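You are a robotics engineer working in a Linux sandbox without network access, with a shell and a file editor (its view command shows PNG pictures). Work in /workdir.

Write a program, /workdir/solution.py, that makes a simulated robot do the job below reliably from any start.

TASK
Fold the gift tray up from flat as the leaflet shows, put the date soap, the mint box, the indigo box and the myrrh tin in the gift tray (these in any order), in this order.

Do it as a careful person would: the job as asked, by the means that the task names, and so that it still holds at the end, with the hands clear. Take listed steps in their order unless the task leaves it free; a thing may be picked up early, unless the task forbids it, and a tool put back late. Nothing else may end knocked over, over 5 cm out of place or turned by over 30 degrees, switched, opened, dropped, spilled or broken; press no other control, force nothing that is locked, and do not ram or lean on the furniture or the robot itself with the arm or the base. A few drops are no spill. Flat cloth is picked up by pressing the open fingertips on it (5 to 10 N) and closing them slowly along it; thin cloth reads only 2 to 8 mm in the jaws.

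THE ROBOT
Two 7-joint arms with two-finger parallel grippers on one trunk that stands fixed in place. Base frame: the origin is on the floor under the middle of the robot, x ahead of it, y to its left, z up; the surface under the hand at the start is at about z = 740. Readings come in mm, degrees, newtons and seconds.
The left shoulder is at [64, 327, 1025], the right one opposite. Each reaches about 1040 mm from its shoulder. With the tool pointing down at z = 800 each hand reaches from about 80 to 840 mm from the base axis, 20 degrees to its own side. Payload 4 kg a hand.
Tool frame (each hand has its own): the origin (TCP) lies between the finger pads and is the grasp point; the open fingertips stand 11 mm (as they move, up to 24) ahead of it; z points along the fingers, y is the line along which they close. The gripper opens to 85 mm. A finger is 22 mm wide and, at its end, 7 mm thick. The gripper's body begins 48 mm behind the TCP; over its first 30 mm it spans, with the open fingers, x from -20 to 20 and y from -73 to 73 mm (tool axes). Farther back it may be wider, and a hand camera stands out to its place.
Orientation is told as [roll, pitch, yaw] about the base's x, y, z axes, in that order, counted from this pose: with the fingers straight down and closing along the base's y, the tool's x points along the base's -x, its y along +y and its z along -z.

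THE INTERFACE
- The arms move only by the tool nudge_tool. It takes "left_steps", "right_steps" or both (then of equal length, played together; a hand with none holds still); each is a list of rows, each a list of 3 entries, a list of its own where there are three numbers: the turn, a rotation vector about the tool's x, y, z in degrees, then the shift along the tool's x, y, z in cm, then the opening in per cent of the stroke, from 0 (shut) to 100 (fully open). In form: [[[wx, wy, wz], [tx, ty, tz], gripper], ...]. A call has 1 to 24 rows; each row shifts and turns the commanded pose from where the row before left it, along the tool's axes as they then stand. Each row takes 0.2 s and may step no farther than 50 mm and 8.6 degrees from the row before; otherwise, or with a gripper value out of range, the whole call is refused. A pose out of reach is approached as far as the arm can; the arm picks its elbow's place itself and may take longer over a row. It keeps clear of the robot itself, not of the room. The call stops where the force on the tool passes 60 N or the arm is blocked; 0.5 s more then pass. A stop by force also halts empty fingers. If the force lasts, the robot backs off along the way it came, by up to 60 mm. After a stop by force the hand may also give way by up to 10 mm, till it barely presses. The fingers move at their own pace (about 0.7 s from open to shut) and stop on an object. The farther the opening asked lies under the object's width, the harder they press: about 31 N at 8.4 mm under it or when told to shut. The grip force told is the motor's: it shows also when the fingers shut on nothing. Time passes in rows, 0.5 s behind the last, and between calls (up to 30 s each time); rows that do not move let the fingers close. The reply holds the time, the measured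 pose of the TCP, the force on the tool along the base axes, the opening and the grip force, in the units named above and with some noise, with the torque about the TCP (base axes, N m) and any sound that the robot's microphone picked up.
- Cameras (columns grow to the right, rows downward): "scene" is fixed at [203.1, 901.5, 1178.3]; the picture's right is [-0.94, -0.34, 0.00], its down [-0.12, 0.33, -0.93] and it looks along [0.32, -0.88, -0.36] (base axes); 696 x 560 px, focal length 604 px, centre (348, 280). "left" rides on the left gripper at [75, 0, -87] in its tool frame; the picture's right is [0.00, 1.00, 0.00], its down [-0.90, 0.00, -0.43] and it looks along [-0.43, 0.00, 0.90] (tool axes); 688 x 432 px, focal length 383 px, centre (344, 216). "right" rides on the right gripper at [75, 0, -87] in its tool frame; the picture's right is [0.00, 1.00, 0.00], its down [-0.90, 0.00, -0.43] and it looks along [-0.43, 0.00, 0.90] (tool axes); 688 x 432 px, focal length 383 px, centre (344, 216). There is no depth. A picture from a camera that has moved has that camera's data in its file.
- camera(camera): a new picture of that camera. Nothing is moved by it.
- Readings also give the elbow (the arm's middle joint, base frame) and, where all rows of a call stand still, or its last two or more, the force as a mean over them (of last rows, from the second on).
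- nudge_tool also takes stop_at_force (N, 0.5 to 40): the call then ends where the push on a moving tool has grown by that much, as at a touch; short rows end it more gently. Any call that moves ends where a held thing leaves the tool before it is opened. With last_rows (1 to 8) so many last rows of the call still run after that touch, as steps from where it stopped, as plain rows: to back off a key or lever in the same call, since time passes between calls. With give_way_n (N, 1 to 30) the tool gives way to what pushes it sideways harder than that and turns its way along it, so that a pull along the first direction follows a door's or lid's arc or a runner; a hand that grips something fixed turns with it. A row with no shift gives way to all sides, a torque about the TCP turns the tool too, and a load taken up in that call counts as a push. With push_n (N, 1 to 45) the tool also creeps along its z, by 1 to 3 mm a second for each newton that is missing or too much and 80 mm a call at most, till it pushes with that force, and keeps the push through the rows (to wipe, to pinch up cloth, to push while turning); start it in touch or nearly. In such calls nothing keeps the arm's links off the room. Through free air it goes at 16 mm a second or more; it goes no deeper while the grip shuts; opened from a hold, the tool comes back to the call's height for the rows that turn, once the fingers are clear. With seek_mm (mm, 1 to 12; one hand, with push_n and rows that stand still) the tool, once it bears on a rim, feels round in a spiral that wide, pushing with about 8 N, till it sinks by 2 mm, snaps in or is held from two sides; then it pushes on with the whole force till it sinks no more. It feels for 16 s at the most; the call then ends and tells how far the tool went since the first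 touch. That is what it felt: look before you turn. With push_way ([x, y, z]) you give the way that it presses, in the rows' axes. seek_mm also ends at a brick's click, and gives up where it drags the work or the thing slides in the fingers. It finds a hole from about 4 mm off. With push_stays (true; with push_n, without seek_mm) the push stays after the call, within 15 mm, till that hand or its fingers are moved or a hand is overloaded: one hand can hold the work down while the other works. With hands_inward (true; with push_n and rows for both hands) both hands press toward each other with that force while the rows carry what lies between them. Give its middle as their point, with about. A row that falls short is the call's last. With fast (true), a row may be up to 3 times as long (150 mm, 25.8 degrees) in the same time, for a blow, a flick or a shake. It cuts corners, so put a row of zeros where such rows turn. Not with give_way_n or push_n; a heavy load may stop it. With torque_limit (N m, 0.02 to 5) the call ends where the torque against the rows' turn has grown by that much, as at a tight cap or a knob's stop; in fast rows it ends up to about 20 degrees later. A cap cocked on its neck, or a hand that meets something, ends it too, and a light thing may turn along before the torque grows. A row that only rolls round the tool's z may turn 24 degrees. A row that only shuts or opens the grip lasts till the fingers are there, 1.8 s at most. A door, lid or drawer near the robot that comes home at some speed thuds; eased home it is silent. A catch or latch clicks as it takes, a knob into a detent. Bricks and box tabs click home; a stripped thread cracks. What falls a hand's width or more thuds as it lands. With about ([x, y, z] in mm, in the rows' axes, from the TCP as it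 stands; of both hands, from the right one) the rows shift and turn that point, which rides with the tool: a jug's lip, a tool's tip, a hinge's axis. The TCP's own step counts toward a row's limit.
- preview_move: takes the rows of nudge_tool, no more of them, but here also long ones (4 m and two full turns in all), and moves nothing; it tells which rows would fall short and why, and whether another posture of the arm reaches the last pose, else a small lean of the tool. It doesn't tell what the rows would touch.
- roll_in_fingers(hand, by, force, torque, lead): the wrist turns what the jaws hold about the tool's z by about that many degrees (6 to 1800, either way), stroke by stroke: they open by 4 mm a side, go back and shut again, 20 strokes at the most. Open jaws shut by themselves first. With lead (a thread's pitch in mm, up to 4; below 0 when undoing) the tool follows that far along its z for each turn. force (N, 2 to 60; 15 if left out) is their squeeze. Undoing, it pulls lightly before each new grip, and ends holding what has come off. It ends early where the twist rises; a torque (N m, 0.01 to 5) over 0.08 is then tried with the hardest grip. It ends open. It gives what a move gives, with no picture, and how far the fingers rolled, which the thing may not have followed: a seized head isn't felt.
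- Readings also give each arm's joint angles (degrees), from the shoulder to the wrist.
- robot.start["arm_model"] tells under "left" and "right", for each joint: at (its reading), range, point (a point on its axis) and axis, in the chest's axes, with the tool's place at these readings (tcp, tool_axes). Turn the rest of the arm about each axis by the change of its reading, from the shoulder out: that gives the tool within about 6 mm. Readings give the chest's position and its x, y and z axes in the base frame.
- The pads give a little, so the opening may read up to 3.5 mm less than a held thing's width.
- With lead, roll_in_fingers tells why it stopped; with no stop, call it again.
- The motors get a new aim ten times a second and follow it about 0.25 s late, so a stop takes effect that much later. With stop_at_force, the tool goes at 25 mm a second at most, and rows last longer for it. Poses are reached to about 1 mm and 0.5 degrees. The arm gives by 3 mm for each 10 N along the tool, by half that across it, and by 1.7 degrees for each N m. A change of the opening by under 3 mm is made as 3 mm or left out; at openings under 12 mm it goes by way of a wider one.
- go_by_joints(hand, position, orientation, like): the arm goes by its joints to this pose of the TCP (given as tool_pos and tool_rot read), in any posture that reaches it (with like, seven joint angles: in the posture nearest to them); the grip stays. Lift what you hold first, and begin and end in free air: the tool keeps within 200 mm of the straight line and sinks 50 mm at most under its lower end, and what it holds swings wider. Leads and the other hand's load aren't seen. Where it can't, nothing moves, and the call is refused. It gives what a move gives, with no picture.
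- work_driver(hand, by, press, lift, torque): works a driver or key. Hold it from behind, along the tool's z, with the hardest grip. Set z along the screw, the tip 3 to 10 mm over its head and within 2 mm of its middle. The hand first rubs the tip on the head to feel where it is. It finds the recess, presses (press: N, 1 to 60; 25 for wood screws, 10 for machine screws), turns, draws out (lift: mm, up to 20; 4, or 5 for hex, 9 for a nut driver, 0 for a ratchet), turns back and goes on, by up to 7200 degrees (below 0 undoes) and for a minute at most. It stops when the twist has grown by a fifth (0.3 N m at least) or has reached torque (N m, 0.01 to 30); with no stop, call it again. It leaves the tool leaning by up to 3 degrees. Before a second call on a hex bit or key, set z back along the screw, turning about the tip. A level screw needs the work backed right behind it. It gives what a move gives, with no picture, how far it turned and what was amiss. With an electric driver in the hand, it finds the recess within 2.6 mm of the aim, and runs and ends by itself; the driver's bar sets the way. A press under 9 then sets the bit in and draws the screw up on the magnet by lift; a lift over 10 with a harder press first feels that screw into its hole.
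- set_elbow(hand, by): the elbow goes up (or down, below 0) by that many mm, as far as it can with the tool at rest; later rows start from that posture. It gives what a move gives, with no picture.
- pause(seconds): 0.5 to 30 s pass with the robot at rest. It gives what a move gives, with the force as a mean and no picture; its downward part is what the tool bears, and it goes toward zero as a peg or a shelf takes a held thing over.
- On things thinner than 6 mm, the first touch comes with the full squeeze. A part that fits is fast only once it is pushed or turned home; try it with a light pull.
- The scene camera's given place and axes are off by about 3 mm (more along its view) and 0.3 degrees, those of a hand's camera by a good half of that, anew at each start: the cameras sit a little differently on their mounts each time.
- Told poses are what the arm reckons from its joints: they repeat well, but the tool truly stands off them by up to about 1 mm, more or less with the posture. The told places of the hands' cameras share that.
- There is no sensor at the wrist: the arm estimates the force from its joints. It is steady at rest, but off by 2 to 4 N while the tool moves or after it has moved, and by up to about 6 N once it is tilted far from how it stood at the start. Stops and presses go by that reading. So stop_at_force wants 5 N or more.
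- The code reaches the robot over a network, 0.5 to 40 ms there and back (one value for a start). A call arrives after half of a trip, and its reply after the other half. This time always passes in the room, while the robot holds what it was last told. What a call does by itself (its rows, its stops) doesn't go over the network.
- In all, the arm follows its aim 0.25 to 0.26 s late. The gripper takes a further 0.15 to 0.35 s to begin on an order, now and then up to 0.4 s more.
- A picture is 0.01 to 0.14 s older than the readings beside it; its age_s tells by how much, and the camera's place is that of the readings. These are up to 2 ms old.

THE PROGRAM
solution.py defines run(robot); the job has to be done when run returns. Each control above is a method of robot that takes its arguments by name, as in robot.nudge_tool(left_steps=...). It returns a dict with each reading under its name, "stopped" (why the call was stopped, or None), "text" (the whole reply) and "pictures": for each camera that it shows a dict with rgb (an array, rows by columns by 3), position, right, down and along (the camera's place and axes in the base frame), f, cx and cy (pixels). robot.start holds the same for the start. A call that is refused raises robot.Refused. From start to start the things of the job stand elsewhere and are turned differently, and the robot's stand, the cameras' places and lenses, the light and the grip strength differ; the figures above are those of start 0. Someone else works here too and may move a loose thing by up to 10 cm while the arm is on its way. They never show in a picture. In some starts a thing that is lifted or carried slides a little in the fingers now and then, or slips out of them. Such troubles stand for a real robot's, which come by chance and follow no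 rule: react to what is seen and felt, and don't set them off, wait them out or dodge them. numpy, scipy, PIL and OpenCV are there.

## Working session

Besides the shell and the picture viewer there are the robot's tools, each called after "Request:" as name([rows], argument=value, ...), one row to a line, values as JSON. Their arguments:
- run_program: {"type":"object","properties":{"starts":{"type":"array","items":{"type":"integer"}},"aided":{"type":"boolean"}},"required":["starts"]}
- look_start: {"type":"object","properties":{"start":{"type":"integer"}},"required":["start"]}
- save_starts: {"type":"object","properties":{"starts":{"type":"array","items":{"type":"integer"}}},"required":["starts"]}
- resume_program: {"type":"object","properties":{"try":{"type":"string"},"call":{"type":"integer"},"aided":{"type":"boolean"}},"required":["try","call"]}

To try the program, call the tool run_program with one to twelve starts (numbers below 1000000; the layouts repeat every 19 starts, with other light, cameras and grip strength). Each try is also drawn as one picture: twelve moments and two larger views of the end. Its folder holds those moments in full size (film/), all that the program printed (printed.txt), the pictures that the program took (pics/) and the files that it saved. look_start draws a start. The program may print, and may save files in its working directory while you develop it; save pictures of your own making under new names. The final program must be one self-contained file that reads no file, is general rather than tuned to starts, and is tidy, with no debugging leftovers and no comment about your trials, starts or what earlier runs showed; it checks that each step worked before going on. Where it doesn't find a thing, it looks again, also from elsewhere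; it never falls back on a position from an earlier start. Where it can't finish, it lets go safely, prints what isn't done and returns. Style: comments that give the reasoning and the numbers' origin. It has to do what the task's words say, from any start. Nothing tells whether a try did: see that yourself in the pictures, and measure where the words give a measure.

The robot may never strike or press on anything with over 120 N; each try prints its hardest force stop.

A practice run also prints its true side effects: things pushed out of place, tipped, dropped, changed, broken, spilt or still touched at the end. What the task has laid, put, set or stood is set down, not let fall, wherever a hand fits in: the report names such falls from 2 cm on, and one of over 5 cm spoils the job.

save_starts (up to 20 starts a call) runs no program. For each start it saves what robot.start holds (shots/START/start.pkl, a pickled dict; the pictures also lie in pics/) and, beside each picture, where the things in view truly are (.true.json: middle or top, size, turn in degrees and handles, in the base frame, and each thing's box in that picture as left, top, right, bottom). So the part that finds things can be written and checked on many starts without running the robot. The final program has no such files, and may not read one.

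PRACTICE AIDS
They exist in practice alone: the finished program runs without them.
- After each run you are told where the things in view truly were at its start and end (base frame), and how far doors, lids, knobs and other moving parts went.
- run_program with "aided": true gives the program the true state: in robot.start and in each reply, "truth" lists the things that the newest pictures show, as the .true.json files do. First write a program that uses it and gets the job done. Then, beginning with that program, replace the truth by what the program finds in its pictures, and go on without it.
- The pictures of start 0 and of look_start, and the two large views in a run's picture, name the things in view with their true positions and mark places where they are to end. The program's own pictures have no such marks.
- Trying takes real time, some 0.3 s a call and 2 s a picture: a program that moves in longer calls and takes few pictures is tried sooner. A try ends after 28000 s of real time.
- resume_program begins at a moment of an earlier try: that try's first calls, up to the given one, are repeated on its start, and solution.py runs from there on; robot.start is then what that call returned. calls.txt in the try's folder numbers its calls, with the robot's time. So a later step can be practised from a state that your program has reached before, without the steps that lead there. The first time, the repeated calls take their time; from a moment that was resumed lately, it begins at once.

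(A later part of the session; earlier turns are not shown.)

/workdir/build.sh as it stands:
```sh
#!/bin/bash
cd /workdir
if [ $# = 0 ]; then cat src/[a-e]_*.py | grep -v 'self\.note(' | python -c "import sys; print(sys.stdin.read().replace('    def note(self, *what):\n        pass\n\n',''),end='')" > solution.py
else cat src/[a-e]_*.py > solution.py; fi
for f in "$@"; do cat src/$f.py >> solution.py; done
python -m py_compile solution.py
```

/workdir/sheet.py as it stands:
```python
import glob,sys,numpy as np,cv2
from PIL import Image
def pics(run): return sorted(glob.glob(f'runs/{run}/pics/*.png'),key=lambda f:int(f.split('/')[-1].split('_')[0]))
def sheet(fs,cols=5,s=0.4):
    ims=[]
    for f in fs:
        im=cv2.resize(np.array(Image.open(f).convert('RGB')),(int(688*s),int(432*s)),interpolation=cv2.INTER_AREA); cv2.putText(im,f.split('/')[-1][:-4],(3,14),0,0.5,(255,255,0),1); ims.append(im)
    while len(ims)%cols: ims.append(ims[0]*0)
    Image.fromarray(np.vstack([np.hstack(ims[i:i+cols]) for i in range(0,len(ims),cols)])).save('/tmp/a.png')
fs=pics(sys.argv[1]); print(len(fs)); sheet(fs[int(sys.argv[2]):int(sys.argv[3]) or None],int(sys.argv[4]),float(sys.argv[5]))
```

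View /tmp/a.png

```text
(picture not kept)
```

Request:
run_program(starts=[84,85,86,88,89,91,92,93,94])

```text
start 84: the program ran to its end; ended at 947 s after 580 calls; force stops 0; side effects: none; picture: runs/056_start84/film.png
truly, at the start (base frame, mm): gift tray middle [519.0, -63.0, 741.0], turned -116.0 degrees; date soap middle [401.0, 200.0, 757.0], turned -48.0 degrees; gift tray inside top [523.0, -65.0, 742.0], turned -116.0 degrees; mint box middle [515.0, 238.0, 762.0], turned -16.0 degrees; indigo box middle [598.0, -353.0, 755.0], turned -132.0 degrees; myrrh tin middle [747.0, -254.0, 756.0], turned -82.0 degrees; gift tray right inner wall middle [436.0, -232.0, 741.0], turned to 0.0 degrees (shut 90.0, open 0.0); gift tray left front ear middle [497.0, 96.0, 741.0], turned to 0.0 degrees (shut 90.0, open 0.0); gift tray right wall top middle [448.0, -207.0, 741.0], turned to 0.0 degrees (shut 90.0, open 0.0); gift tray right back ear middle [542.0, -222.0, 741.0], turned to 0.0 degrees (shut 90.0, open 0.0); gift tray right outer wall middle [461.0, -182.0, 741.0], turned to 0.0 degrees (shut 90.0, open 0.0); gift tray front wall middle [437.0, -22.0, 741.0], turned to 0.0 degrees (shut 90.0, open 0.0); gift tray left outer wall middle [578.0, 55.0, 741.0], turned to 0.0 degrees (shut 90.0, open 0.0); gift tray left wall top middle [590.0, 81.0, 741.0], turned to 0.0 degrees (shut 90.0, open 0.0); gift tray left inner wall middle [603.0, 106.0, 741.0], turned to 0.0 degrees (shut 90.0, open 0.0); gift tray right front ear middle [379.0, -142.0, 741.0], turned to 0.0 degrees (shut 90.0, open 0.0)
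truly, at the end (base frame, mm): gift tray middle [466.0, 8.0, 741.0], turned -86.0 degrees; date soap middle [494.0, 52.0, 759.0], turned -86.0 degrees; gift tray inside top [470.0, 8.0, 742.0], turned -86.0 degrees; mint box middle [433.0, 47.0, 764.0], turned 4.0 degrees; indigo box middle [501.0, -33.0, 757.0], turned -86.0 degrees; myrrh tin middle [439.0, -38.0, 758.0], turned -77.0 degrees; gift tray left wall top middle [458.0, 111.0, 793.0], turned to 88.7 degrees (shut 90.0, open 0.0); gift tray right wall top middle [474.0, -96.0, 793.0], turned to 89.1 degrees (shut 90.0, open 0.0); gift tray left front ear middle [422.0, 108.0, 766.0], turned to 89.6 degrees (shut 90.0, open 0.0); gift tray left outer wall middle [458.0, 113.0, 767.0], turned to 89.5 degrees (shut 90.0, open 0.0); gift tray left inner wall middle [459.0, 108.0, 768.0], turned to 90.5 degrees (shut 90.0, open 0.0); gift tray right front ear middle [437.0, -99.0, 766.0], turned to 89.6 degrees (shut 90.0, open 0.0); gift tray left back ear middle [495.0, 114.0, 766.0], turned to 89.6 degrees (shut 90.0, open 0.0); gift tray right outer wall middle [474.0, -98.0, 767.0], turned to 89.5 degrees (shut 90.0, open 0.0)
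truly, parts that move: gift tray right inner wall turns from 90 (shut) to 0 (open) degrees: 0 at the start, -0.2 to 105.9 on the way, 90.1 at the end; gift tray left front ear turns from 90 (shut) to 0 (open) degrees: 0 at the start, -40.9 to 148.6 on the way, 89.6 at the end; gift tray right wall top turns from 90 (shut) to 0 (open) degrees: 0 at the start, -0.3 to 103.3 on the way, 89.1 at the end; gift tray right back ear turns from 90 (shut) to 0 (open) degrees: 0 at the start, -27.7 to 144.2 on the way, 89.6 at the end; gift tray right outer wall turns from 90 (shut) to 0 (open) degrees: 0 at the start, 0 to 90.5 on the way, 89.5 at the end; gift tray front wall turns from 90 (shut) to 0 (open) degrees: 0 at the start, 0 to 152.8 on the way, 89.3 at the end; gift tray left outer wall turns from 90 (shut) to 0 (open) degrees: 0 at the start, 0 to 90.5 on the way, 89.5 at the end; gift tray left wall top turns from 90 (shut) to 0 (open) degrees: 0 at the start, 0 to 104 on the way, 88.7 at the end
The tray is folded and packed.

start 85: the program ran to its end; ended at 932 s after 550 calls; force stops 0; side effects: none; picture: runs/056_start85/film.png
truly, at the start (base frame, mm): gift tray middle [573.0, 94.0, 741.0], turned -85.0 degrees; date soap middle [578.0, 492.0, 757.0], turned 111.0 degrees; gift tray inside top [576.0, 94.0, 742.0], turned -85.0 degrees; mint box middle [380.0, 494.0, 762.0], turned 22.0 degrees; indigo box middle [730.0, -66.0, 755.0], turned -158.0 degrees; myrrh tin middle [557.0, -197.0, 756.0], turned -151.0 degrees; gift tray right inner wall middle [590.0, -94.0, 741.0], turned to 0.0 degrees (shut 90.0, open 0.0); gift tray right wall top middle [587.0, -66.0, 741.0], turned to 0.0 degrees (shut 90.0, open 0.0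); gift tray right front ear middle [494.0, -47.0, 741.0], turned to 0.0 degrees (shut 90.0, open 0.0); gift tray right outer wall middle [585.0, -38.0, 741.0], turned to 0.0 degrees (shut 90.0, open 0.0); gift tray right back ear middle [675.0, -30.0, 741.0], turned to 0.0 degrees (shut 90.0, open 0.0); gift tray left inner wall middle [555.0, 281.0, 741.0], turned to 0.0 degrees (shut 90.0, open 0.0); gift tray front wall middle [481.0, 85.0, 741.0], turned to 0.0 degrees (shut 90.0, open 0.0); gift tray left wall top middle [558.0, 253.0, 741.0], turned to 0.0 degrees (shut 90.0, open 0.0); gift tray left outer wall middle [560.0, 225.0, 741.0], turned to 0.0 degrees (shut 90.0, open 0.0); gift tray left front ear middle [470.0, 218.0, 741.0], turned to 0.0 degrees (shut 90.0, open 0.0)
truly, at the end (base frame, mm): gift tray middle [460.0, 12.0, 741.0], turned -83.0 degrees; date soap middle [486.0, 57.0, 759.0], turned 96.0 degrees; gift tray inside top [464.0, 13.0, 742.0], turned -83.0 degrees; mint box middle [426.0, 51.0, 764.0], turned 7.0 degrees; indigo box middle [497.0, -26.0, 757.0], turned -173.0 degrees; myrrh tin middle [435.0, -33.0, 758.0], turned -144.0 degrees; gift tray left wall top middle [448.0, 115.0, 793.0], turned to 88.8 degrees (shut 90.0, open 0.0); gift tray right wall top middle [473.0, -91.0, 793.0], turned to 88.4 degrees (shut 90.0, open 0.0); gift tray left front ear middle [411.0, 111.0, 766.0], turned to 89.6 degrees (shut 90.0, open 0.0); gift tray left outer wall middle [448.0, 118.0, 767.0], turned to 89.5 degrees (shut 90.0, open 0.0); gift tray left inner wall middle [448.0, 112.0, 768.0], turned to 90.4 degrees (shut 90.0, open 0.0); gift tray left back ear middle [485.0, 120.0, 766.0], turned to 89.6 degrees (shut 90.0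, open 0.0); gift tray right front ear middle [436.0, -95.0, 766.0], turned to 89.6 degrees (shut 90.0, open 0.0)
truly, parts that move: gift tray right inner wall turns from 90 (shut) to 0 (open) degrees: 0 at the start, 0 to 95.7 on the way, 90.8 at the end; gift tray right wall top turns from 90 (shut) to 0 (open) degrees: 0 at the start, 0 to 102.4 on the way, 88.4 at the end; gift tray right front ear turns from 90 (shut) to 0 (open) degrees: 0 at the start, -32.2 to 149.2 on the way, 89.6 at the end; gift tray right outer wall turns from 90 (shut) to 0 (open) degrees: 0 at the start, 0 to 90.5 on the way, 89.5 at the end; gift tray right back ear turns from 90 (shut) to 0 (open) degrees: 0 at the start, -27.7 to 143.6 on the way, 89.6 at the end; gift tray left inner wall turns from 90 (shut) to 0 (open) degrees: 0 at the start, 0 to 105.4 on the way, 90.4 at the end; gift tray front wall turns from 90 (shut) to 0 (open) degrees: 0 at the start, 0 to 151 on the way, 89.3 at the end; gift tray left wall top turns from 90 (shut) to 0 (open) degrees: 0 at the start, 0 to 103.8 on the way, 88.8 at the end
The tray is folded and packed.

start 86: the program ran to its end; ended at 819 s after 470 calls; force stops 0; side effects: none; picture: runs/056_start86/film.png
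truly, at the start (base frame, mm): gift tray middle [428.0, -67.0, 741.0], turned -85.0 degrees; date soap middle [495.0, 238.0, 757.0], turned 50.0 degrees; gift tray inside top [432.0, -67.0, 742.0], turned -85.0 degrees; mint box middle [334.0, 251.0, 762.0], turned -35.0 degrees; indigo box middle [630.0, -288.0, 755.0], turned 143.0 degrees; myrrh tin middle [413.0, -368.0, 756.0], turned -63.0 degrees; gift tray left back ear middle [506.0, 73.0, 741.0], turned to 0.0 degrees (shut 90.0, open 0.0); gift tray left inner wall middle [412.0, 120.0, 741.0], turned to 0.0 degrees (shut 90.0, open 0.0); gift tray left wall top middle [414.0, 93.0, 741.0], turned to 0.0 degrees (shut 90.0, open 0.0); gift tray right inner wall middle [444.0, -255.0, 741.0], turned to 0.0 degrees (shut 90.0, open 0.0); gift tray right back ear middle [529.0, -192.0, 741.0], turned to 0.0 degrees (shut 90.0, open 0.0); gift tray right wall top middle [441.0, -227.0, 741.0], turned to 0.0 degrees (shut 90.0, open 0.0); gift tray left outer wall middle [416.0, 64.0, 741.0], turned to 0.0 degrees (shut 90.0, open 0.0); gift tray right outer wall middle [439.0, -199.0, 741.0], turned to 0.0 degrees (shut 90.0, open 0.0); gift tray left front ear middle [326.0, 57.0, 741.0], turned to 0.0 degrees (shut 90.0, open 0.0); gift tray right front ear middle [349.0, -207.0, 741.0], turned to 0.0 degrees (shut 90.0, open 0.0)
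truly, at the end (base frame, mm): gift tray middle [390.0, 1.0, 741.0], turned -89.0 degrees; date soap middle [420.0, 44.0, 759.0], turned 1.0 degrees; gift tray inside top [394.0, 1.0, 742.0], turned -89.0 degrees; mint box middle [359.0, 42.0, 764.0], turned -89.0 degrees; indigo box middle [424.0, -39.0, 757.0], turned -178.0 degrees; myrrh tin middle [360.0, -42.0, 758.0], turned -61.0 degrees; gift tray left wall top middle [388.0, 105.0, 793.0], turned to 87.6 degrees (shut 90.0, open 0.0); gift tray right wall top middle [392.0, -102.0, 793.0], turned to 87.8 degrees (shut 90.0, open 0.0); gift tray left outer wall middle [388.0, 107.0, 767.0], turned to 89.5 degrees (shut 90.0, open 0.0); gift tray right outer wall middle [392.0, -105.0, 767.0], turned to 89.5 degrees (shut 90.0, open 0.0); gift tray left inner wall middle [388.0, 102.0, 768.0], turned to 91.6 degrees (shut 90.0, open 0.0); gift tray left front ear middle [351.0, 104.0, 766.0], turned to 89.6 degrees (shut 90.0, open 0.0); gift tray right inner wall middle [392.0, -100.0, 768.0], turned to 91.4 degrees (shut 90.0, open 0.0); gift tray right front ear middle [355.0, -103.0, 766.0], turned to 89.6 degrees (shut 90.0, open 0.0); gift tray left back ear middle [425.0, 106.0, 766.0], turned to 89.6 degrees (shut 90.0, open 0.0)
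truly, parts that move: gift tray left back ear turns from 90 (shut) to 0 (open) degrees: 0 at the start, -27.7 to 145.9 on the way, 89.6 at the end; gift tray left inner wall turns from 90 (shut) to 0 (open) degrees: 0 at the start, -0.1 to 101.7 on the way, 91.6 at the end; gift tray left wall top turns from 90 (shut) to 0 (open) degrees: 0 at the start, 0 to 103.9 on the way, 87.6 at the end; gift tray right inner wall turns from 90 (shut) to 0 (open) degrees: 0 at the start, 0 to 98.4 on the way, 91.4 at the end; gift tray right back ear turns from 90 (shut) to 0 (open) degrees: 0 at the start, -27.7 to 144.7 on the way, 89.6 at the end; gift tray right wall top turns from 90 (shut) to 0 (open) degrees: 0 at the start, -0.2 to 103.5 on the way, 87.8 at the end; gift tray left outer wall turns from 90 (shut) to 0 (open) degrees: 0 at the start, 0 to 90.5 on the way, 89.5 at the end; gift tray right outer wall turns from 90 (shut) to 0 (open) degrees: 0 at the start, -0.1 to 90.5 on the way, 89.5 at the end
The tray is folded and packed.

start 88: the program ran to its end; ended at 766 s after 448 calls; force stops 0; side effects: none; picture: runs/056_start88/film.png
truly, at the start (base frame, mm): gift tray middle [427.0, -37.0, 741.0], turned -86.0 degrees; date soap middle [363.0, 244.0, 757.0], turned 7.0 degrees; gift tray inside top [431.0, -37.0, 742.0], turned -86.0 degrees; mint box middle [527.0, 226.0, 762.0], turned 10.0 degrees; indigo box middle [521.0, -366.0, 755.0], turned 8.0 degrees; myrrh tin middle [672.0, -286.0, 756.0], turned -109.0 degrees; gift tray left back ear middle [508.0, 102.0, 741.0], turned to 0.0 degrees (shut 90.0, open 0.0); gift tray left wall top middle [416.0, 123.0, 741.0], turned to 0.0 degrees (shut 90.0, open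 0.0); gift tray left inner wall middle [414.0, 151.0, 741.0], turned to 0.0 degrees (shut 90.0, open 0.0); gift tray left outer wall middle [418.0, 95.0, 741.0], turned to 0.0 degrees (shut 90.0, open 0.0); gift tray right inner wall middle [441.0, -225.0, 741.0], turned to 0.0 degrees (shut 90.0, open 0.0); gift tray right wall top middle [439.0, -197.0, 741.0], turned to 0.0 degrees (shut 90.0, open 0.0); gift tray right outer wall middle [437.0, -169.0, 741.0], turned to 0.0 degrees (shut 90.0, open 0.0); gift tray back wall middle [519.0, -30.0, 741.0], turned to 0.0 degrees (shut 90.0, open 0.0); gift tray right back ear middle [527.0, -163.0, 741.0], turned to 0.0 degrees (shut 90.0, open 0.0); gift tray left front ear middle [328.0, 89.0, 741.0], turned to 0.0 degrees (shut 90.0, open 0.0)
truly, at the end (base frame, mm): gift tray middle [417.0, 4.0, 741.0], turned -86.0 degrees; date soap middle [444.0, 47.0, 759.0], turned 4.0 degrees; gift tray inside top [421.0, 4.0, 742.0], turned -86.0 degrees; mint box middle [384.0, 45.0, 764.0], turned 5.0 degrees; indigo box middle [450.0, -35.0, 757.0], turned 5.0 degrees; myrrh tin middle [389.0, -39.0, 758.0], turned -105.0 degrees; gift tray left wall top middle [409.0, 107.0, 793.0], turned to 88.3 degrees (shut 90.0, open 0.0); gift tray right wall top middle [424.0, -100.0, 793.0], turned to 88.8 degrees (shut 90.0, open 0.0); gift tray left outer wall middle [409.0, 109.0, 767.0], turned to 89.5 degrees (shut 90.0, open 0.0); gift tray left inner wall middle [409.0, 104.0, 768.0], turned to 90.9 degrees (shut 90.0, open 0.0); gift tray left front ear middle [372.0, 104.0, 766.0], turned to 89.6 degrees (shut 90.0, open 0.0); gift tray right front ear middle [387.0, -102.0, 766.0], turned to 89.6 degrees (shut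 90.0, open 0.0); gift tray right outer wall middle [424.0, -102.0, 767.0], turned to 89.5 degrees (shut 90.0, open 0.0); gift tray left back ear middle [446.0, 110.0, 766.0], turned to 89.6 degrees (shut 90.0, open 0.0); gift tray right inner wall middle [424.0, -97.0, 768.0], turned to 90.4 degrees (shut 90.0, open 0.0)
truly, parts that move: gift tray left back ear turns from 90 (shut) to 0 (open) degrees: 0 at the start, -20.4 to 144.1 on the way, 89.6 at the end; gift tray left wall top turns from 90 (shut) to 0 (open) degrees: 0 at the start, 0 to 103.8 on the way, 88.3 at the end; gift tray left inner wall turns from 90 (shut) to 0 (open) degrees: 0 at the start, 0 to 105.7 on the way, 90.9 at the end; gift tray left outer wall turns from 90 (shut) to 0 (open) degrees: 0 at the start, 0 to 90.5 on the way, 89.5 at the end; gift tray right inner wall turns from 90 (shut) to 0 (open) degrees: 0 at the start, 0 to 103.4 on the way, 90.4 at the end; gift tray right wall top turns from 90 (shut) to 0 (open) degrees: 0 at the start, -0.1 to 102.2 on the way, 88.8 at the end; gift tray right outer wall turns from 90 (shut) to 0 (open) degrees: 0 at the start, 0 to 91.1 on the way, 89.5 at the end; gift tray back wall turns from 90 (shut) to 0 (open) degrees: 0 at the start, 0 to 146.4 on the way, 89.3 at the end
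The tray is folded and packed.

start 89: the program ran to its end; ended at 764 s after 438 calls; force stops 0; side effects: none; picture: runs/056_start89/film.png
truly, at the start (base frame, mm): gift tray middle [478.0, 60.0, 741.0], turned -46.0 degrees; date soap middle [461.0, 331.0, 757.0], turned -23.0 degrees; gift tray inside top [481.0, 63.0, 742.0], turned -46.0 degrees; mint box middle [630.0, 154.0, 762.0], turned -109.0 degrees; indigo box middle [640.0, -190.0, 755.0], turned -86.0 degrees; myrrh tin middle [610.0, -304.0, 756.0], turned -128.0 degrees; gift tray left back ear middle [452.0, 219.0, 741.0], turned to 0.0 degrees (shut 90.0, open 0.0); gift tray right front ear middle [505.0, -98.0, 741.0], turned to 0.0 degrees (shut 90.0, open 0.0); gift tray right inner wall middle [608.0, -76.0, 741.0], turned to 0.0 degrees (shut 90.0, open 0.0); gift tray left wall top middle [367.0, 176.0, 741.0], turned to 0.0 degrees (shut 90.0, open 0.0); gift tray left inner wall middle [348.0, 196.0, 741.0], turned to 0.0 degrees (shut 90.0, open 0.0); gift tray left outer wall middle [387.0, 155.0, 741.0], turned to 0.0 degrees (shut 90.0, open 0.0); gift tray right wall top middle [589.0, -56.0, 741.0], turned to 0.0 degrees (shut 90.0, open 0.0); gift tray back wall middle [545.0, 124.0, 741.0], turned to 0.0 degrees (shut 90.0, open 0.0); gift tray right outer wall middle [569.0, -35.0, 741.0], turned to 0.0 degrees (shut 90.0, open 0.0); gift tray left front ear middle [321.0, 93.0, 741.0], turned to 0.0 degrees (shut 90.0, open 0.0)
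truly, at the end (base frame, mm): gift tray middle [392.0, 17.0, 741.0], turned -83.0 degrees; date soap middle [416.0, 62.0, 759.0], turned 6.0 degrees; gift tray inside top [396.0, 18.0, 742.0], turned -83.0 degrees; mint box middle [355.0, 56.0, 764.0], turned -84.0 degrees; indigo box middle [432.0, -21.0, 757.0], turned -83.0 degrees; myrrh tin middle [368.0, -29.0, 758.0], turned -121.0 degrees; gift tray left wall top middle [380.0, 120.0, 793.0], turned to 88.7 degrees (shut 90.0, open 0.0); gift tray right wall top middle [404.0, -86.0, 793.0], turned to 89.4 degrees (shut 90.0, open 0.0); gift tray left outer wall middle [380.0, 122.0, 767.0], turned to 89.5 degrees (shut 90.0, open 0.0); gift tray left inner wall middle [380.0, 117.0, 768.0], turned to 90.5 degrees (shut 90.0, open 0.0); gift tray left back ear middle [417.0, 124.0, 766.0], turned to 89.6 degrees (shut 90.0, open 0.0); gift tray left front ear middle [343.0, 116.0, 766.0], turned to 89.6 degrees (shut 90.0, open 0.0); gift tray right front ear middle [367.0, -90.0, 766.0], turned to 89.6 degrees (shut 90.0, open 0.0); gift tray right outer wall middle [404.0, -88.0, 767.0], turned to 89.5 degrees (shut 90.0, open 0.0); gift tray right inner wall middle [403.0, -83.0, 767.0], turned to 89.8 degrees (shut 90.0, open 0.0)
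truly, parts that move: gift tray left back ear turns from 90 (shut) to 0 (open) degrees: 0 at the start, -23.3 to 144.7 on the way, 89.6 at the end; gift tray right front ear turns from 90 (shut) to 0 (open) degrees: 0 at the start, -23 to 149.7 on the way, 89.6 at the end; gift tray right inner wall turns from 90 (shut) to 0 (open) degrees: 0 at the start, -0.2 to 96.6 on the way, 89.8 at the end; gift tray left wall top turns from 90 (shut) to 0 (open) degrees: 0 at the start, 0 to 103.8 on the way, 88.7 at the end; gift tray left inner wall turns from 90 (shut) to 0 (open) degrees: 0 at the start, -0.1 to 104.7 on the way, 90.5 at the end; gift tray left outer wall turns from 90 (shut) to 0 (open) degrees: 0 at the start, 0 to 90.5 on the way, 89.5 at the end; gift tray right wall top turns from 90 (shut) to 0 (open) degrees: 0 at the start, -0.1 to 100.5 on the way, 89.4 at the end; gift tray back wall turns from 90 (shut) to 0 (open) degrees: 0 at the start, 0 to 147.3 on the way, 89.4 at the end
The tray is folded and packed.

start 91: the program ran to its end; ended at 784 s after 447 calls; force stops 0; side effects: none; picture: runs/056_start91/film.png
truly, at the start (base frame, mm): gift tray middle [559.0, -31.0, 741.0], turned -92.0 degrees; date soap middle [620.0, 257.0, 757.0], turned -129.0 degrees; gift tray inside top [563.0, -31.0, 742.0], turned -92.0 degrees; mint box middle [424.0, 388.0, 762.0], turned -97.0 degrees; indigo box middle [515.0, -325.0, 755.0], turned 132.0 degrees; myrrh tin middle [651.0, -351.0, 756.0], turned -28.0 degrees; gift tray left inner wall middle [565.0, 157.0, 741.0], turned to 0.0 degrees (shut 90.0, open 0.0); gift tray left wall top middle [564.0, 130.0, 741.0], turned to 0.0 degrees (shut 90.0, open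 0.0); gift tray left front ear middle [473.0, 105.0, 741.0], turned to 0.0 degrees (shut 90.0, open 0.0); gift tray left outer wall middle [563.0, 101.0, 741.0], turned to 0.0 degrees (shut 90.0, open 0.0); gift tray left back ear middle [654.0, 99.0, 741.0], turned to 0.0 degrees (shut 90.0, open 0.0); gift tray right inner wall middle [554.0, -219.0, 741.0], turned to 0.0 degrees (shut 90.0, open 0.0); gift tray right front ear middle [465.0, -161.0, 741.0], turned to 0.0 degrees (shut 90.0, open 0.0); gift tray right wall top middle [555.0, -191.0, 741.0], turned to 0.0 degrees (shut 90.0, open 0.0); gift tray right outer wall middle [555.0, -163.0, 741.0], turned to 0.0 degrees (shut 90.0, open 0.0); gift tray front wall middle [467.0, -28.0, 741.0], turned to 0.0 degrees (shut 90.0, open 0.0)
truly, at the end (base frame, mm): gift tray middle [443.0, 12.0, 741.0], turned -83.0 degrees; date soap middle [468.0, 59.0, 759.0], turned -173.0 degrees; gift tray inside top [447.0, 13.0, 742.0], turned -83.0 degrees; mint box middle [407.0, 50.0, 764.0], turned -83.0 degrees; indigo box middle [480.0, -25.0, 757.0], turned -173.0 degrees; myrrh tin middle [418.0, -34.0, 758.0], turned -21.0 degrees; gift tray left wall top middle [431.0, 115.0, 793.0], turned to 88.8 degrees (shut 90.0, open 0.0); gift tray right wall top middle [456.0, -91.0, 793.0], turned to 88.8 degrees (shut 90.0, open 0.0); gift tray left outer wall middle [430.0, 117.0, 767.0], turned to 89.5 degrees (shut 90.0, open 0.0); gift tray left front ear middle [394.0, 110.0, 766.0], turned to 89.6 degrees (shut 90.0, open 0.0); gift tray left inner wall middle [431.0, 112.0, 768.0], turned to 90.4 degrees (shut 90.0, open 0.0); gift tray left back ear middle [467.0, 119.0, 766.0], turned to 89.6 degrees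 (shut 90.0, open 0.0); gift tray right front ear middle [419.0, -95.0, 766.0], turned to 89.6 degrees (shut 90.0, open 0.0); gift tray right outer wall middle [456.0, -93.0, 767.0], turned to 89.5 degrees (shut 90.0, open 0.0); gift tray right inner wall middle [455.0, -88.0, 768.0], turned to 90.4 degrees (shut 90.0, open 0.0)
truly, parts that move: gift tray left inner wall turns from 90 (shut) to 0 (open) degrees: 0 at the start, 0 to 105 on the way, 90.4 at the end; gift tray left wall top turns from 90 (shut) to 0 (open) degrees: 0 at the start, 0 to 103.9 on the way, 88.8 at the end; gift tray left front ear turns from 90 (shut) to 0 (open) degrees: 0 at the start, -37.3 to 146.4 on the way, 89.6 at the end; gift tray left outer wall turns from 90 (shut) to 0 (open) degrees: 0 at the start, 0 to 90.5 on the way, 89.5 at the end; gift tray left back ear turns from 90 (shut) to 0 (open) degrees: 0 at the start, -27.7 to 146 on the way, 89.6 at the end; gift tray right inner wall turns from 90 (shut) to 0 (open) degrees: 0 at the start, 0 to 104.9 on the way, 90.4 at the end; gift tray right front ear turns from 90 (shut) to 0 (open) degrees: 0 at the start, -37.3 to 154.1 on the way, 89.6 at the end; gift tray right wall top turns from 90 (shut) to 0 (open) degrees: 0 at the start, 0 to 103.8 on the way, 88.8 at the end
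The tray is folded and packed.

start 92: the program ran to its end; ended at 845 s after 473 calls; force stops 0; side effects: none; picture: runs/056_start92/film.png
truly, at the start (base frame, mm): gift tray middle [404.0, -80.0, 741.0], turned 100.0 degrees; date soap middle [609.0, 241.0, 757.0], turned 96.0 degrees; gift tray inside top [400.0, -80.0, 742.0], turned 100.0 degrees; mint box middle [521.0, 172.0, 762.0], turned -29.0 degrees; indigo box middle [605.0, -453.0, 755.0], turned 131.0 degrees; myrrh tin middle [401.0, -538.0, 756.0], turned -32.0 degrees; gift tray left inner wall middle [437.0, -265.0, 741.0], turned to 0.0 degrees (shut 90.0, open 0.0); gift tray right front ear middle [470.0, 67.0, 741.0], turned to 0.0 degrees (shut 90.0, open 0.0); gift tray right inner wall middle [371.0, 106.0, 741.0], turned to 0.0 degrees (shut 90.0, open 0.0); gift tray right wall top middle [376.0, 78.0, 741.0], turned to 0.0 degrees (shut 90.0, open 0.0); gift tray left wall top middle [432.0, -237.0, 741.0], turned to 0.0 degrees (shut 90.0, open 0.0); gift tray right outer wall middle [381.0, 50.0, 741.0], turned to 0.0 degrees (shut 90.0, open 0.0); gift tray left outer wall middle [427.0, -209.0, 741.0], turned to 0.0 degrees (shut 90.0, open 0.0); gift tray left front ear middle [516.0, -194.0, 741.0], turned to 0.0 degrees (shut 90.0, open 0.0); gift tray left back ear middle [338.0, -226.0, 741.0], turned to 0.0 degrees (shut 90.0, open 0.0); gift tray right back ear middle [291.0, 35.0, 741.0], turned to 0.0 degrees (shut 90.0, open 0.0)
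truly, at the end (base frame, mm): gift tray middle [393.0, -18.0, 741.0], turned 84.0 degrees; date soap middle [428.0, 20.0, 759.0], turned 84.0 degrees; gift tray inside top [389.0, -18.0, 742.0], turned 84.0 degrees; mint box middle [367.0, 27.0, 764.0], turned -5.0 degrees; indigo box middle [419.0, -63.0, 757.0], turned 174.0 degrees; myrrh tin middle [358.0, -56.0, 758.0], turned -38.0 degrees; gift tray left wall top middle [383.0, -122.0, 793.0], turned to 88.6 degrees (shut 90.0, open 0.0); gift tray right wall top middle [403.0, 85.0, 793.0], turned to 88.7 degrees (shut 90.0, open 0.0); gift tray left outer wall middle [382.0, -124.0, 767.0], turned to 89.5 degrees (shut 90.0, open 0.0); gift tray left inner wall middle [383.0, -119.0, 768.0], turned to 90.6 degrees (shut 90.0, open 0.0); gift tray left back ear middle [346.0, -118.0, 766.0], turned to 89.6 degrees (shut 90.0, open 0.0); gift tray right outer wall middle [403.0, 87.0, 767.0], turned to 89.5 degrees (shut 90.0, open 0.0); gift tray right back ear middle [366.0, 88.0, 766.0], turned to 89.6 degrees (shut 90.0, open 0.0); gift tray right inner wall middle [403.0, 82.0, 768.0], turned to 90.5 degrees (shut 90.0, open 0.0)
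truly, parts that move: gift tray left inner wall turns from 90 (shut) to 0 (open) degrees: 0 at the start, -0.2 to 107.1 on the way, 90.6 at the end; gift tray right front ear turns from 90 (shut) to 0 (open) degrees: 0 at the start, -29.9 to 146.5 on the way, 89.6 at the end; gift tray right inner wall turns from 90 (shut) to 0 (open) degrees: 0 at the start, 0 to 95.2 on the way, 90.5 at the end; gift tray right wall top turns from 90 (shut) to 0 (open) degrees: 0 at the start, 0 to 104 on the way, 88.7 at the end; gift tray left wall top turns from 90 (shut) to 0 (open) degrees: 0 at the start, -0.4 to 103.7 on the way, 88.6 at the end; gift tray right outer wall turns from 90 (shut) to 0 (open) degrees: 0 at the start, 0 to 90.5 on the way, 89.5 at the end; gift tray left outer wall turns from 90 (shut) to 0 (open) degrees: 0 at the start, 0 to 90.5 on the way, 89.5 at the end; gift tray left front ear turns from 90 (shut) to 0 (open) degrees: 0 at the start, -29.9 to 140 on the way, 89.6 at the end
The tray is folded and packed.

start 93: the program ran to its end; ended at 823 s after 489 calls; force stops 0; side effects: none; picture: runs/056_start93/film.png
truly, at the start (base frame, mm): gift tray middle [382.0, 42.0, 741.0], turned -88.0 degrees; date soap middle [279.0, 362.0, 757.0], turned -91.0 degrees; gift tray inside top [386.0, 42.0, 742.0], turned -88.0 degrees; mint box middle [549.0, 277.0, 762.0], turned -51.0 degrees; indigo box middle [458.0, -225.0, 755.0], turned 114.0 degrees; myrrh tin middle [621.0, -304.0, 756.0], turned 82.0 degrees; gift tray right back ear middle [478.0, -87.0, 741.0], turned to 0.0 degrees (shut 90.0, open 0.0); gift tray right inner wall middle [389.0, -146.0, 741.0], turned to 0.0 degrees (shut 90.0, open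 0.0); gift tray right wall top middle [388.0, -118.0, 741.0], turned to 0.0 degrees (shut 90.0, open 0.0); gift tray right outer wall middle [387.0, -90.0, 741.0], turned to 0.0 degrees (shut 90.0, open 0.0); gift tray left back ear middle [468.0, 178.0, 741.0], turned to 0.0 degrees (shut 90.0, open 0.0); gift tray left inner wall middle [375.0, 230.0, 741.0], turned to 0.0 degrees (shut 90.0, open 0.0); gift tray left wall top middle [376.0, 202.0, 741.0], turned to 0.0 degrees (shut 90.0, open 0.0); gift tray left outer wall middle [377.0, 174.0, 741.0], turned to 0.0 degrees (shut 90.0, open 0.0); gift tray right front ear middle [297.0, -94.0, 741.0], turned to 0.0 degrees (shut 90.0, open 0.0); gift tray back wall middle [474.0, 46.0, 741.0], turned to 0.0 degrees (shut 90.0, open 0.0)
truly, at the end (base frame, mm): gift tray middle [393.0, 16.0, 741.0], turned -82.0 degrees; date soap middle [417.0, 61.0, 759.0], turned -82.0 degrees; gift tray inside top [397.0, 16.0, 742.0], turned -82.0 degrees; mint box middle [355.0, 53.0, 764.0], turned -82.0 degrees; indigo box middle [429.0, -22.0, 757.0], turned 99.0 degrees; myrrh tin middle [368.0, -30.0, 758.0], turned 90.0 degrees; gift tray left wall top middle [378.0, 118.0, 793.0], turned to 87.6 degrees (shut 90.0, open 0.0); gift tray right wall top middle [407.0, -87.0, 793.0], turned to 87.5 degrees (shut 90.0, open 0.0); gift tray left outer wall middle [377.0, 121.0, 767.0], turned to 89.5 degrees (shut 90.0, open 0.0); gift tray left back ear middle [414.0, 124.0, 766.0], turned to 89.6 degrees (shut 90.0, open 0.0); gift tray left inner wall middle [378.0, 116.0, 768.0], turned to 91.6 degrees (shut 90.0, open 0.0); gift tray left front ear middle [341.0, 113.0, 766.0], turned to 89.6 degrees (shut 90.0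, open 0.0); gift tray right front ear middle [371.0, -92.0, 766.0], turned to 89.6 degrees (shut 90.0, open 0.0); gift tray right outer wall middle [408.0, -89.0, 767.0], turned to 89.5 degrees (shut 90.0, open 0.0); gift tray right inner wall middle [407.0, -84.0, 768.0], turned to 91.7 degrees (shut 90.0, open 0.0)
truly, parts that move: gift tray right back ear turns from 90 (shut) to 0 (open) degrees: 0 at the start, -27.7 to 136.9 on the way, 89.6 at the end; gift tray right inner wall turns from 90 (shut) to 0 (open) degrees: 0 at the start, -0.1 to 96.4 on the way, 91.7 at the end; gift tray right wall top turns from 90 (shut) to 0 (open) degrees: 0 at the start, -0.3 to 103.8 on the way, 87.5 at the end; gift tray right outer wall turns from 90 (shut) to 0 (open) degrees: 0 at the start, 0 to 90.5 on the way, 89.5 at the end; gift tray left back ear turns from 90 (shut) to 0 (open) degrees: 0 at the start, -27.7 to 145.7 on the way, 89.6 at the end; gift tray left inner wall turns from 90 (shut) to 0 (open) degrees: 0 at the start, 0 to 101.3 on the way, 91.6 at the end; gift tray left wall top turns from 90 (shut) to 0 (open) degrees: 0 at the start, 0 to 104 on the way, 87.6 at the end; gift tray left outer wall turns from 90 (shut) to 0 (open) degrees: 0 at the start, 0 to 90.5 on the way, 89.5 at the end
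The tray is folded and packed.

start 94: the program ran to its end; ended at 877 s after 501 calls; force stops 0; side effects: none; picture: runs/056_start94/film.png
truly, at the start (base frame, mm): gift tray middle [598.0, 82.0, 741.0], turned -95.0 degrees; date soap middle [439.0, 107.0, 757.0], turned -42.0 degrees; gift tray inside top [602.0, 82.0, 742.0], turned -95.0 degrees; mint box middle [627.0, 362.0, 762.0], turned 174.0 degrees; indigo box middle [548.0, -230.0, 755.0], turned -54.0 degrees; myrrh tin middle [664.0, -205.0, 756.0], turned -44.0 degrees; gift tray left front ear middle [519.0, 222.0, 741.0], turned to 0.0 degrees (shut 90.0, open 0.0); gift tray left outer wall middle [609.0, 214.0, 741.0], turned to 0.0 degrees (shut 90.0, open 0.0); gift tray left wall top middle [612.0, 242.0, 741.0], turned to 0.0 degrees (shut 90.0, open 0.0); gift tray front wall middle [506.0, 90.0, 741.0], turned to 0.0 degrees (shut 90.0, open 0.0); gift tray left inner wall middle [614.0, 270.0, 741.0], turned to 0.0 degrees (shut 90.0, open 0.0); gift tray right inner wall middle [582.0, -105.0, 741.0], turned to 0.0 degrees (shut 90.0, open 0.0); gift tray right wall top middle [584.0, -77.0, 741.0], turned to 0.0 degrees (shut 90.0, open 0.0); gift tray right outer wall middle [587.0, -49.0, 741.0], turned to 0.0 degrees (shut 90.0, open 0.0); gift tray right front ear middle [497.0, -42.0, 741.0], turned to 0.0 degrees (shut 90.0, open 0.0); gift tray left back ear middle [700.0, 207.0, 741.0], turned to 0.0 degrees (shut 90.0, open 0.0)
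truly, at the end (base frame, mm): gift tray middle [484.0, 1.0, 741.0], turned -88.0 degrees; date soap middle [428.0, 449.0, 757.0], turned -40.0 degrees; gift tray inside top [488.0, 1.0, 742.0], turned -88.0 degrees; mint box middle [627.0, 362.0, 762.0], turned 174.0 degrees; indigo box middle [589.0, -291.0, 755.0], turned -54.0 degrees; myrrh tin middle [664.0, -205.0, 756.0], turned -44.0 degrees; gift tray left wall top middle [481.0, 105.0, 793.0], turned to 88.0 degrees (shut 90.0, open 0.0); gift tray right wall top middle [487.0, -103.0, 793.0], turned to 88.4 degrees (shut 90.0, open 0.0); gift tray left front ear middle [444.0, 104.0, 766.0], turned to 89.6 degrees (shut 90.0, open 0.0); gift tray left outer wall middle [481.0, 107.0, 767.0], turned to 89.5 degrees (shut 90.0, open 0.0); gift tray left inner wall middle [481.0, 102.0, 768.0], turned to 91.2 degrees (shut 90.0, open 0.0); gift tray right outer wall middle [487.0, -105.0, 767.0], turned to 89.5 degrees (shut 90.0, open 0.0)
truly, parts that move: gift tray left front ear turns from 90 (shut) to 0 (open) degrees: 0 at the start, -22.2 to 144.2 on the way, 89.6 at the end; gift tray left outer wall turns from 90 (shut) to 0 (open) degrees: 0 at the start, 0 to 90.5 on the way, 89.5 at the end; gift tray left wall top turns from 90 (shut) to 0 (open) degrees: 0 at the start, 0 to 103.9 on the way, 88 at the end; gift tray front wall turns from 90 (shut) to 0 (open) degrees: 0 at the start, 0 to 146.9 on the way, 89.4 at the end; gift tray left inner wall turns from 90 (shut) to 0 (open) degrees: 0 at the start, -0.1 to 105.8 on the way, 91.2 at the end; gift tray right inner wall turns from 90 (shut) to 0 (open) degrees: 0 at the start, 0 to 106 on the way, 90.8 at the end; gift tray right wall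 top turns from 90 (shut) to 0 (open) degrees: 0 at the start, 0 to 103.4 on the way, 88.4 at the end; gift tray right outer wall turns from 90 (shut) to 0 (open) degrees: 0 at the start, 0 to 90.7 on the way, 89.5 at the end
pack the date soap: the date soap is not between the fingers
pack the date soap: it came down on something
pack the date soap: it came down on something
pack the date soap: it came down on something
pack the date soap: it came down on something
Not done: pack the date soap; pack the mint box; pack the indigo box; pack the myrrh tin; check the date soap; check the mint box; check the indigo box; check the myrrh tin
```

```bash
cd /workdir && sed -n '392,460p' runs/056_start94/calls.txt | awk '{printf "%s %s %s; ",$1,$2,substr($4,1,5)}'; echo; python sheet.py 056_start94 -20 0 5 0.42
```

```text
392 716.2 nudge; 393 717.6 nudge; 394 718.9 nudge; 395 719.9 pause; 396 723.3 nudge; 397 724.3 pause; 398 725.0 nudge; 399 727.0 nudge; 400 727.7 go_by; 401 727.8 camer; 402 727.8 camer; 403 728.8 previ; 404 730.9 nudge; 405 730.9 camer; 406 732.0 nudge; 407 734.7 nudge; 408 736.4 nudge; 409 737.5 nudge; 410 741.4 nudge; 411 741.5 camer; 412 742.3 nudge; 413 743.7 nudge; 414 745.3 nudge; 415 746.3 nudge; 416 747.8 pause; 417 748.8 nudge; 418 752.7 nudge; 419 756.8 nudge; 420 758.1 nudge; 421 759.3 nudge; 422 760.3 pause; 423 761.3 pause; 424 763.5 nudge; 425 764.2 go_by; 426 764.2 camer; 427 764.3 camer; 428 765.1 previ; 429 767.0 nudge; 430 767.0 camer; 431 768.3 nudge; 432 771.0 nudge; 433 772.9 nudge; 434 774.0 nudge; 435 778.1 nudge; 436 778.1 camer; 437 778.9 nudge; 438 780.8 nudge; 439 782.3 nudge; 440 783.4 nudge; 441 784.9 pause; 442 786.6 nudge; 443 791.4 nudge; 444 795.5 nudge; 445 797.4 nudge; 446 798.5 nudge; 447 799.5 pause; 448 800.6 pause; 449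 802.7 nudge; 450 803.5 go_by; 451 803.5 camer; 452 803.5 camer; 453 804.3 previ; 454 806.2 nudge; 455 806.3 camer; 456 807.3 nudge; 457 810.0 nudge; 458 811.9 nudge; 459 813.1 nudge; 460 817.1 nudge; 
79
```

View /tmp/a.png

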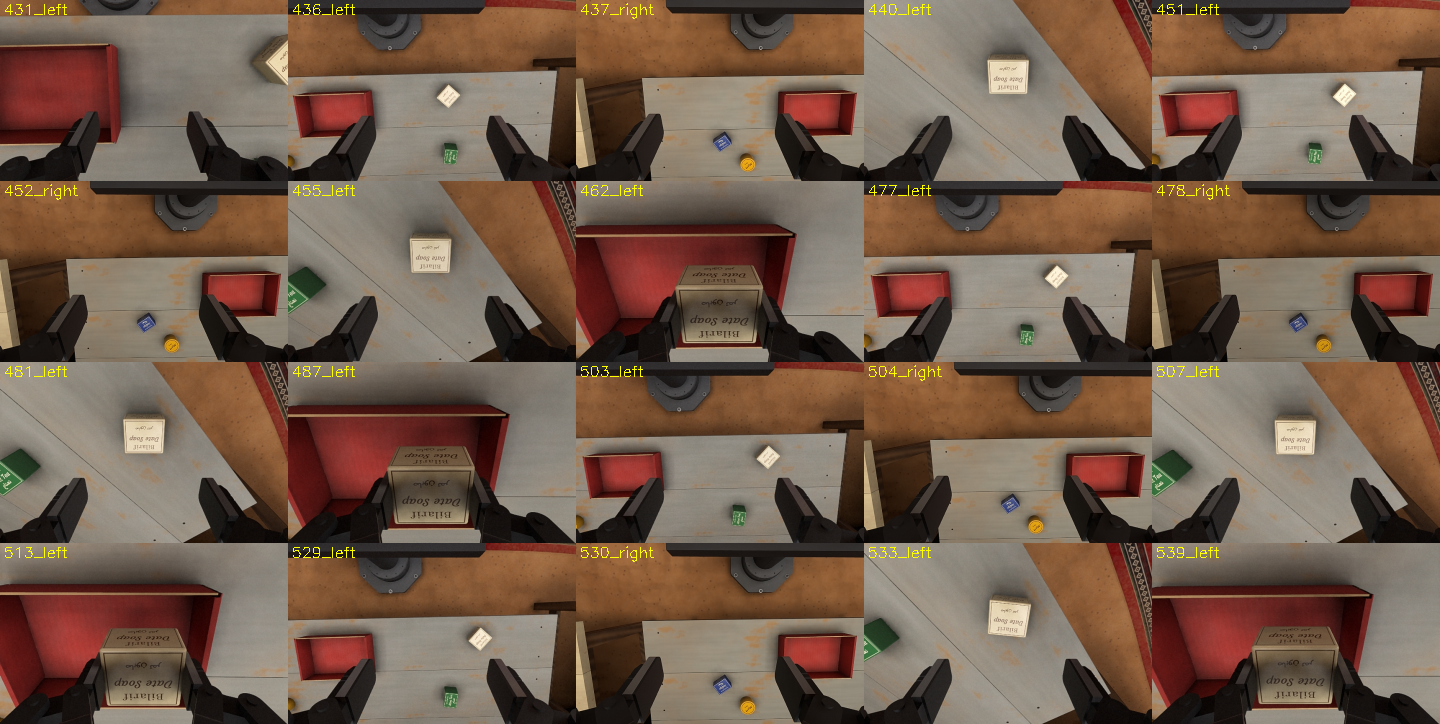

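```bash
cd /workdir && ./build.sh z_debug && cat off.py | head -30
```

```text
# offline helpers
import glob,json,pickle,re,sys
from PIL import Image
src=''.join(open(f).read() for f in sorted(glob.glob('/workdir/src/[a-e]_*.py'))); open('/tmp/m.py','w').write(src); exec(compile(src,'/tmp/m.py','exec'))
np.set_printoptions(suppress=True,precision=1,linewidth=200)
_z=open('/workdir/src/z_debug.py').read(); exec(_z[_z.index('def tstate'):_z.index('def note')])
class Run:
    def __init__(s,name):
        s.dir=glob.glob(f'/workdir/runs/{name}*')[0] if not glob.glob(f'/workdir/runs/{name}') else f'/workdir/runs/{name}'
        calls=[int(l.split()[0]) for l in open(s.dir+'/calls.txt') if 'camera' in l]
        files=sorted((f for f in glob.glob(s.dir+'/pics/*.png') if '/000_' not in f),key=lambda f:int(f.split('/')[-1].split('_')[0]))
        s.files=dict(zip(calls[-len(files):],files)); s.truth,s.saved=pickle.load(open(s.dir+'/truth.pkl','rb'))
    def pic(s,n):
        d=json.load(open(s.files[n][:-3]+'json')); d['rgb']=np.array(Image.open(s.files[n]).convert('RGB')); return d
    def state(s,n): return s.saved[max([k for k in s.saved if k<=n] or [min(s.saved)])]
    def view(s,n): return View(s.pic(n),s.state(n)['fix'][1 if 'left' in s.files[n] else -1])
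    def true(s,n):
        T={}
        for k in sorted(s.truth):
            if k<=n: T.update(tstate(s.truth[k]))
        return {**FLAT,**T}
def overlay(pic,view,faces,col=(0,255,255)):
    im=pic['rgb'].copy()
    for f in faces: cv2.polylines(im,[np.round(np.clip(view.project(f),-4e3,4e3)*8).astype(np.int32)],True,col,1,cv2.LINE_AA,3)
    return im
def mont(ims,cols=2,path='/tmp/a.png',scale=1):
    ims=[np.dstack([i]*3) if i.ndim==2 else i for i in ims]
    while len(ims)%cols: ims.append(ims[0]*0)
    m=np.vstack([np.hstack(ims[i:i+cols]) for i in range(0,len(ims),cols)]).astype(np.uint8)
    Image.fromarray(cv2.resize(m,None,fx=scale,fy=scale,interpolation=cv2.INTER_AREA if scale<1 else cv2.INTER_CUBIC)).save(path)
```

Request:
run_program(starts=[94], aided=true)

```text
start 94: the program ran to its end; ended at 855 s after 493 calls; force stops 0; side effects: none; picture: runs/057_start94/film.png
truly, at the start (base frame, mm): gift tray middle [598.0, 82.0, 741.0], turned -95.0 degrees; date soap middle [439.0, 107.0, 757.0], turned -42.0 degrees; gift tray inside top [602.0, 82.0, 742.0], turned -95.0 degrees; mint box middle [627.0, 362.0, 762.0], turned 174.0 degrees; indigo box middle [548.0, -230.0, 755.0], turned -54.0 degrees; myrrh tin middle [664.0, -205.0, 756.0], turned -44.0 degrees; gift tray left front ear middle [519.0, 222.0, 741.0], turned to 0.0 degrees (shut 90.0, open 0.0); gift tray left outer wall middle [609.0, 214.0, 741.0], turned to 0.0 degrees (shut 90.0, open 0.0); gift tray left wall top middle [612.0, 242.0, 741.0], turned to 0.0 degrees (shut 90.0, open 0.0); gift tray front wall middle [506.0, 90.0, 741.0], turned to 0.0 degrees (shut 90.0, open 0.0); gift tray left inner wall middle [614.0, 270.0, 741.0], turned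 to 0.0 degrees (shut 90.0, open 0.0); gift tray right inner wall middle [582.0, -105.0, 741.0], turned to 0.0 degrees (shut 90.0, open 0.0); gift tray right wall top middle [584.0, -77.0, 741.0], turned to 0.0 degrees (shut 90.0, open 0.0); gift tray right outer wall middle [587.0, -49.0, 741.0], turned to 0.0 degrees (shut 90.0, open 0.0); gift tray right front ear middle [497.0, -42.0, 741.0], turned to 0.0 degrees (shut 90.0, open 0.0); gift tray left back ear middle [700.0, 207.0, 741.0], turned to 0.0 degrees (shut 90.0, open 0.0)
truly, at the end (base frame, mm): gift tray middle [466.0, 1.0, 741.0], turned -88.0 degrees; date soap middle [498.0, 44.0, 759.0], turned -88.0 degrees; gift tray inside top [470.0, 1.0, 742.0], turned -88.0 degrees; mint box middle [434.0, 42.0, 764.0], turned -178.0 degrees; indigo box middle [499.0, -39.0, 757.0], turned 2.0 degrees; myrrh tin middle [437.0, -42.0, 758.0], turned -43.0 degrees; gift tray left wall top middle [463.0, 105.0, 793.0], turned to 88.2 degrees (shut 90.0, open 0.0); gift tray right wall top middle [470.0, -103.0, 793.0], turned to 88.8 degrees (shut 90.0, open 0.0); gift tray left front ear middle [426.0, 103.0, 766.0], turned to 89.6 degrees (shut 90.0, open 0.0); gift tray right front ear middle [433.0, -104.0, 766.0], turned to 89.6 degrees (shut 90.0, open 0.0); gift tray left outer wall middle [463.0, 107.0, 767.0], turned to 89.5 degrees (shut 90.0, open 0.0); gift tray left inner wall middle [463.0, 102.0, 768.0], turned to 91.0 degrees (shut 90.0, open 0.0); gift tray right outer wall middle [470.0, -105.0, 767.0], turned to 89.5 degrees (shut 90.0, open 0.0); gift tray right inner wall middle [470.0, -100.0, 768.0], turned to 90.4 degrees (shut 90.0, open 0.0)
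truly, parts that move: gift tray left front ear turns from 90 (shut) to 0 (open) degrees: 0 at the start, -36.9 to 147.2 on the way, 89.6 at the end; gift tray left outer wall turns from 90 (shut) to 0 (open) degrees: 0 at the start, -0.1 to 90.5 on the way, 89.5 at the end; gift tray left wall top turns from 90 (shut) to 0 (open) degrees: 0 at the start, 0 to 103.7 on the way, 88.2 at the end; gift tray front wall turns from 90 (shut) to 0 (open) degrees: 0 at the start, 0 to 151.9 on the way, 89.4 at the end; gift tray left inner wall turns from 90 (shut) to 0 (open) degrees: 0 at the start, 0 to 98.1 on the way, 91 at the end; gift tray right inner wall turns from 90 (shut) to 0 (open) degrees: 0 at the start, 0 to 104.2 on the way, 90.4 at the end; gift tray right wall top turns from 90 (shut) to 0 (open) degrees: 0 at the start, 0 to 102.9 on the way, 88.8 at the end; gift tray right outer wall turns from 90 (shut) to 0 (open) degrees: 0 at the start, 0 to 90.5 on the way, 89.5 at the end
pack the date soap: the left hand was stopped: stopped in row 3 (left hand): the held thing left the tool; the commanded pose is now the measured one
The tray is folded and packed.
```

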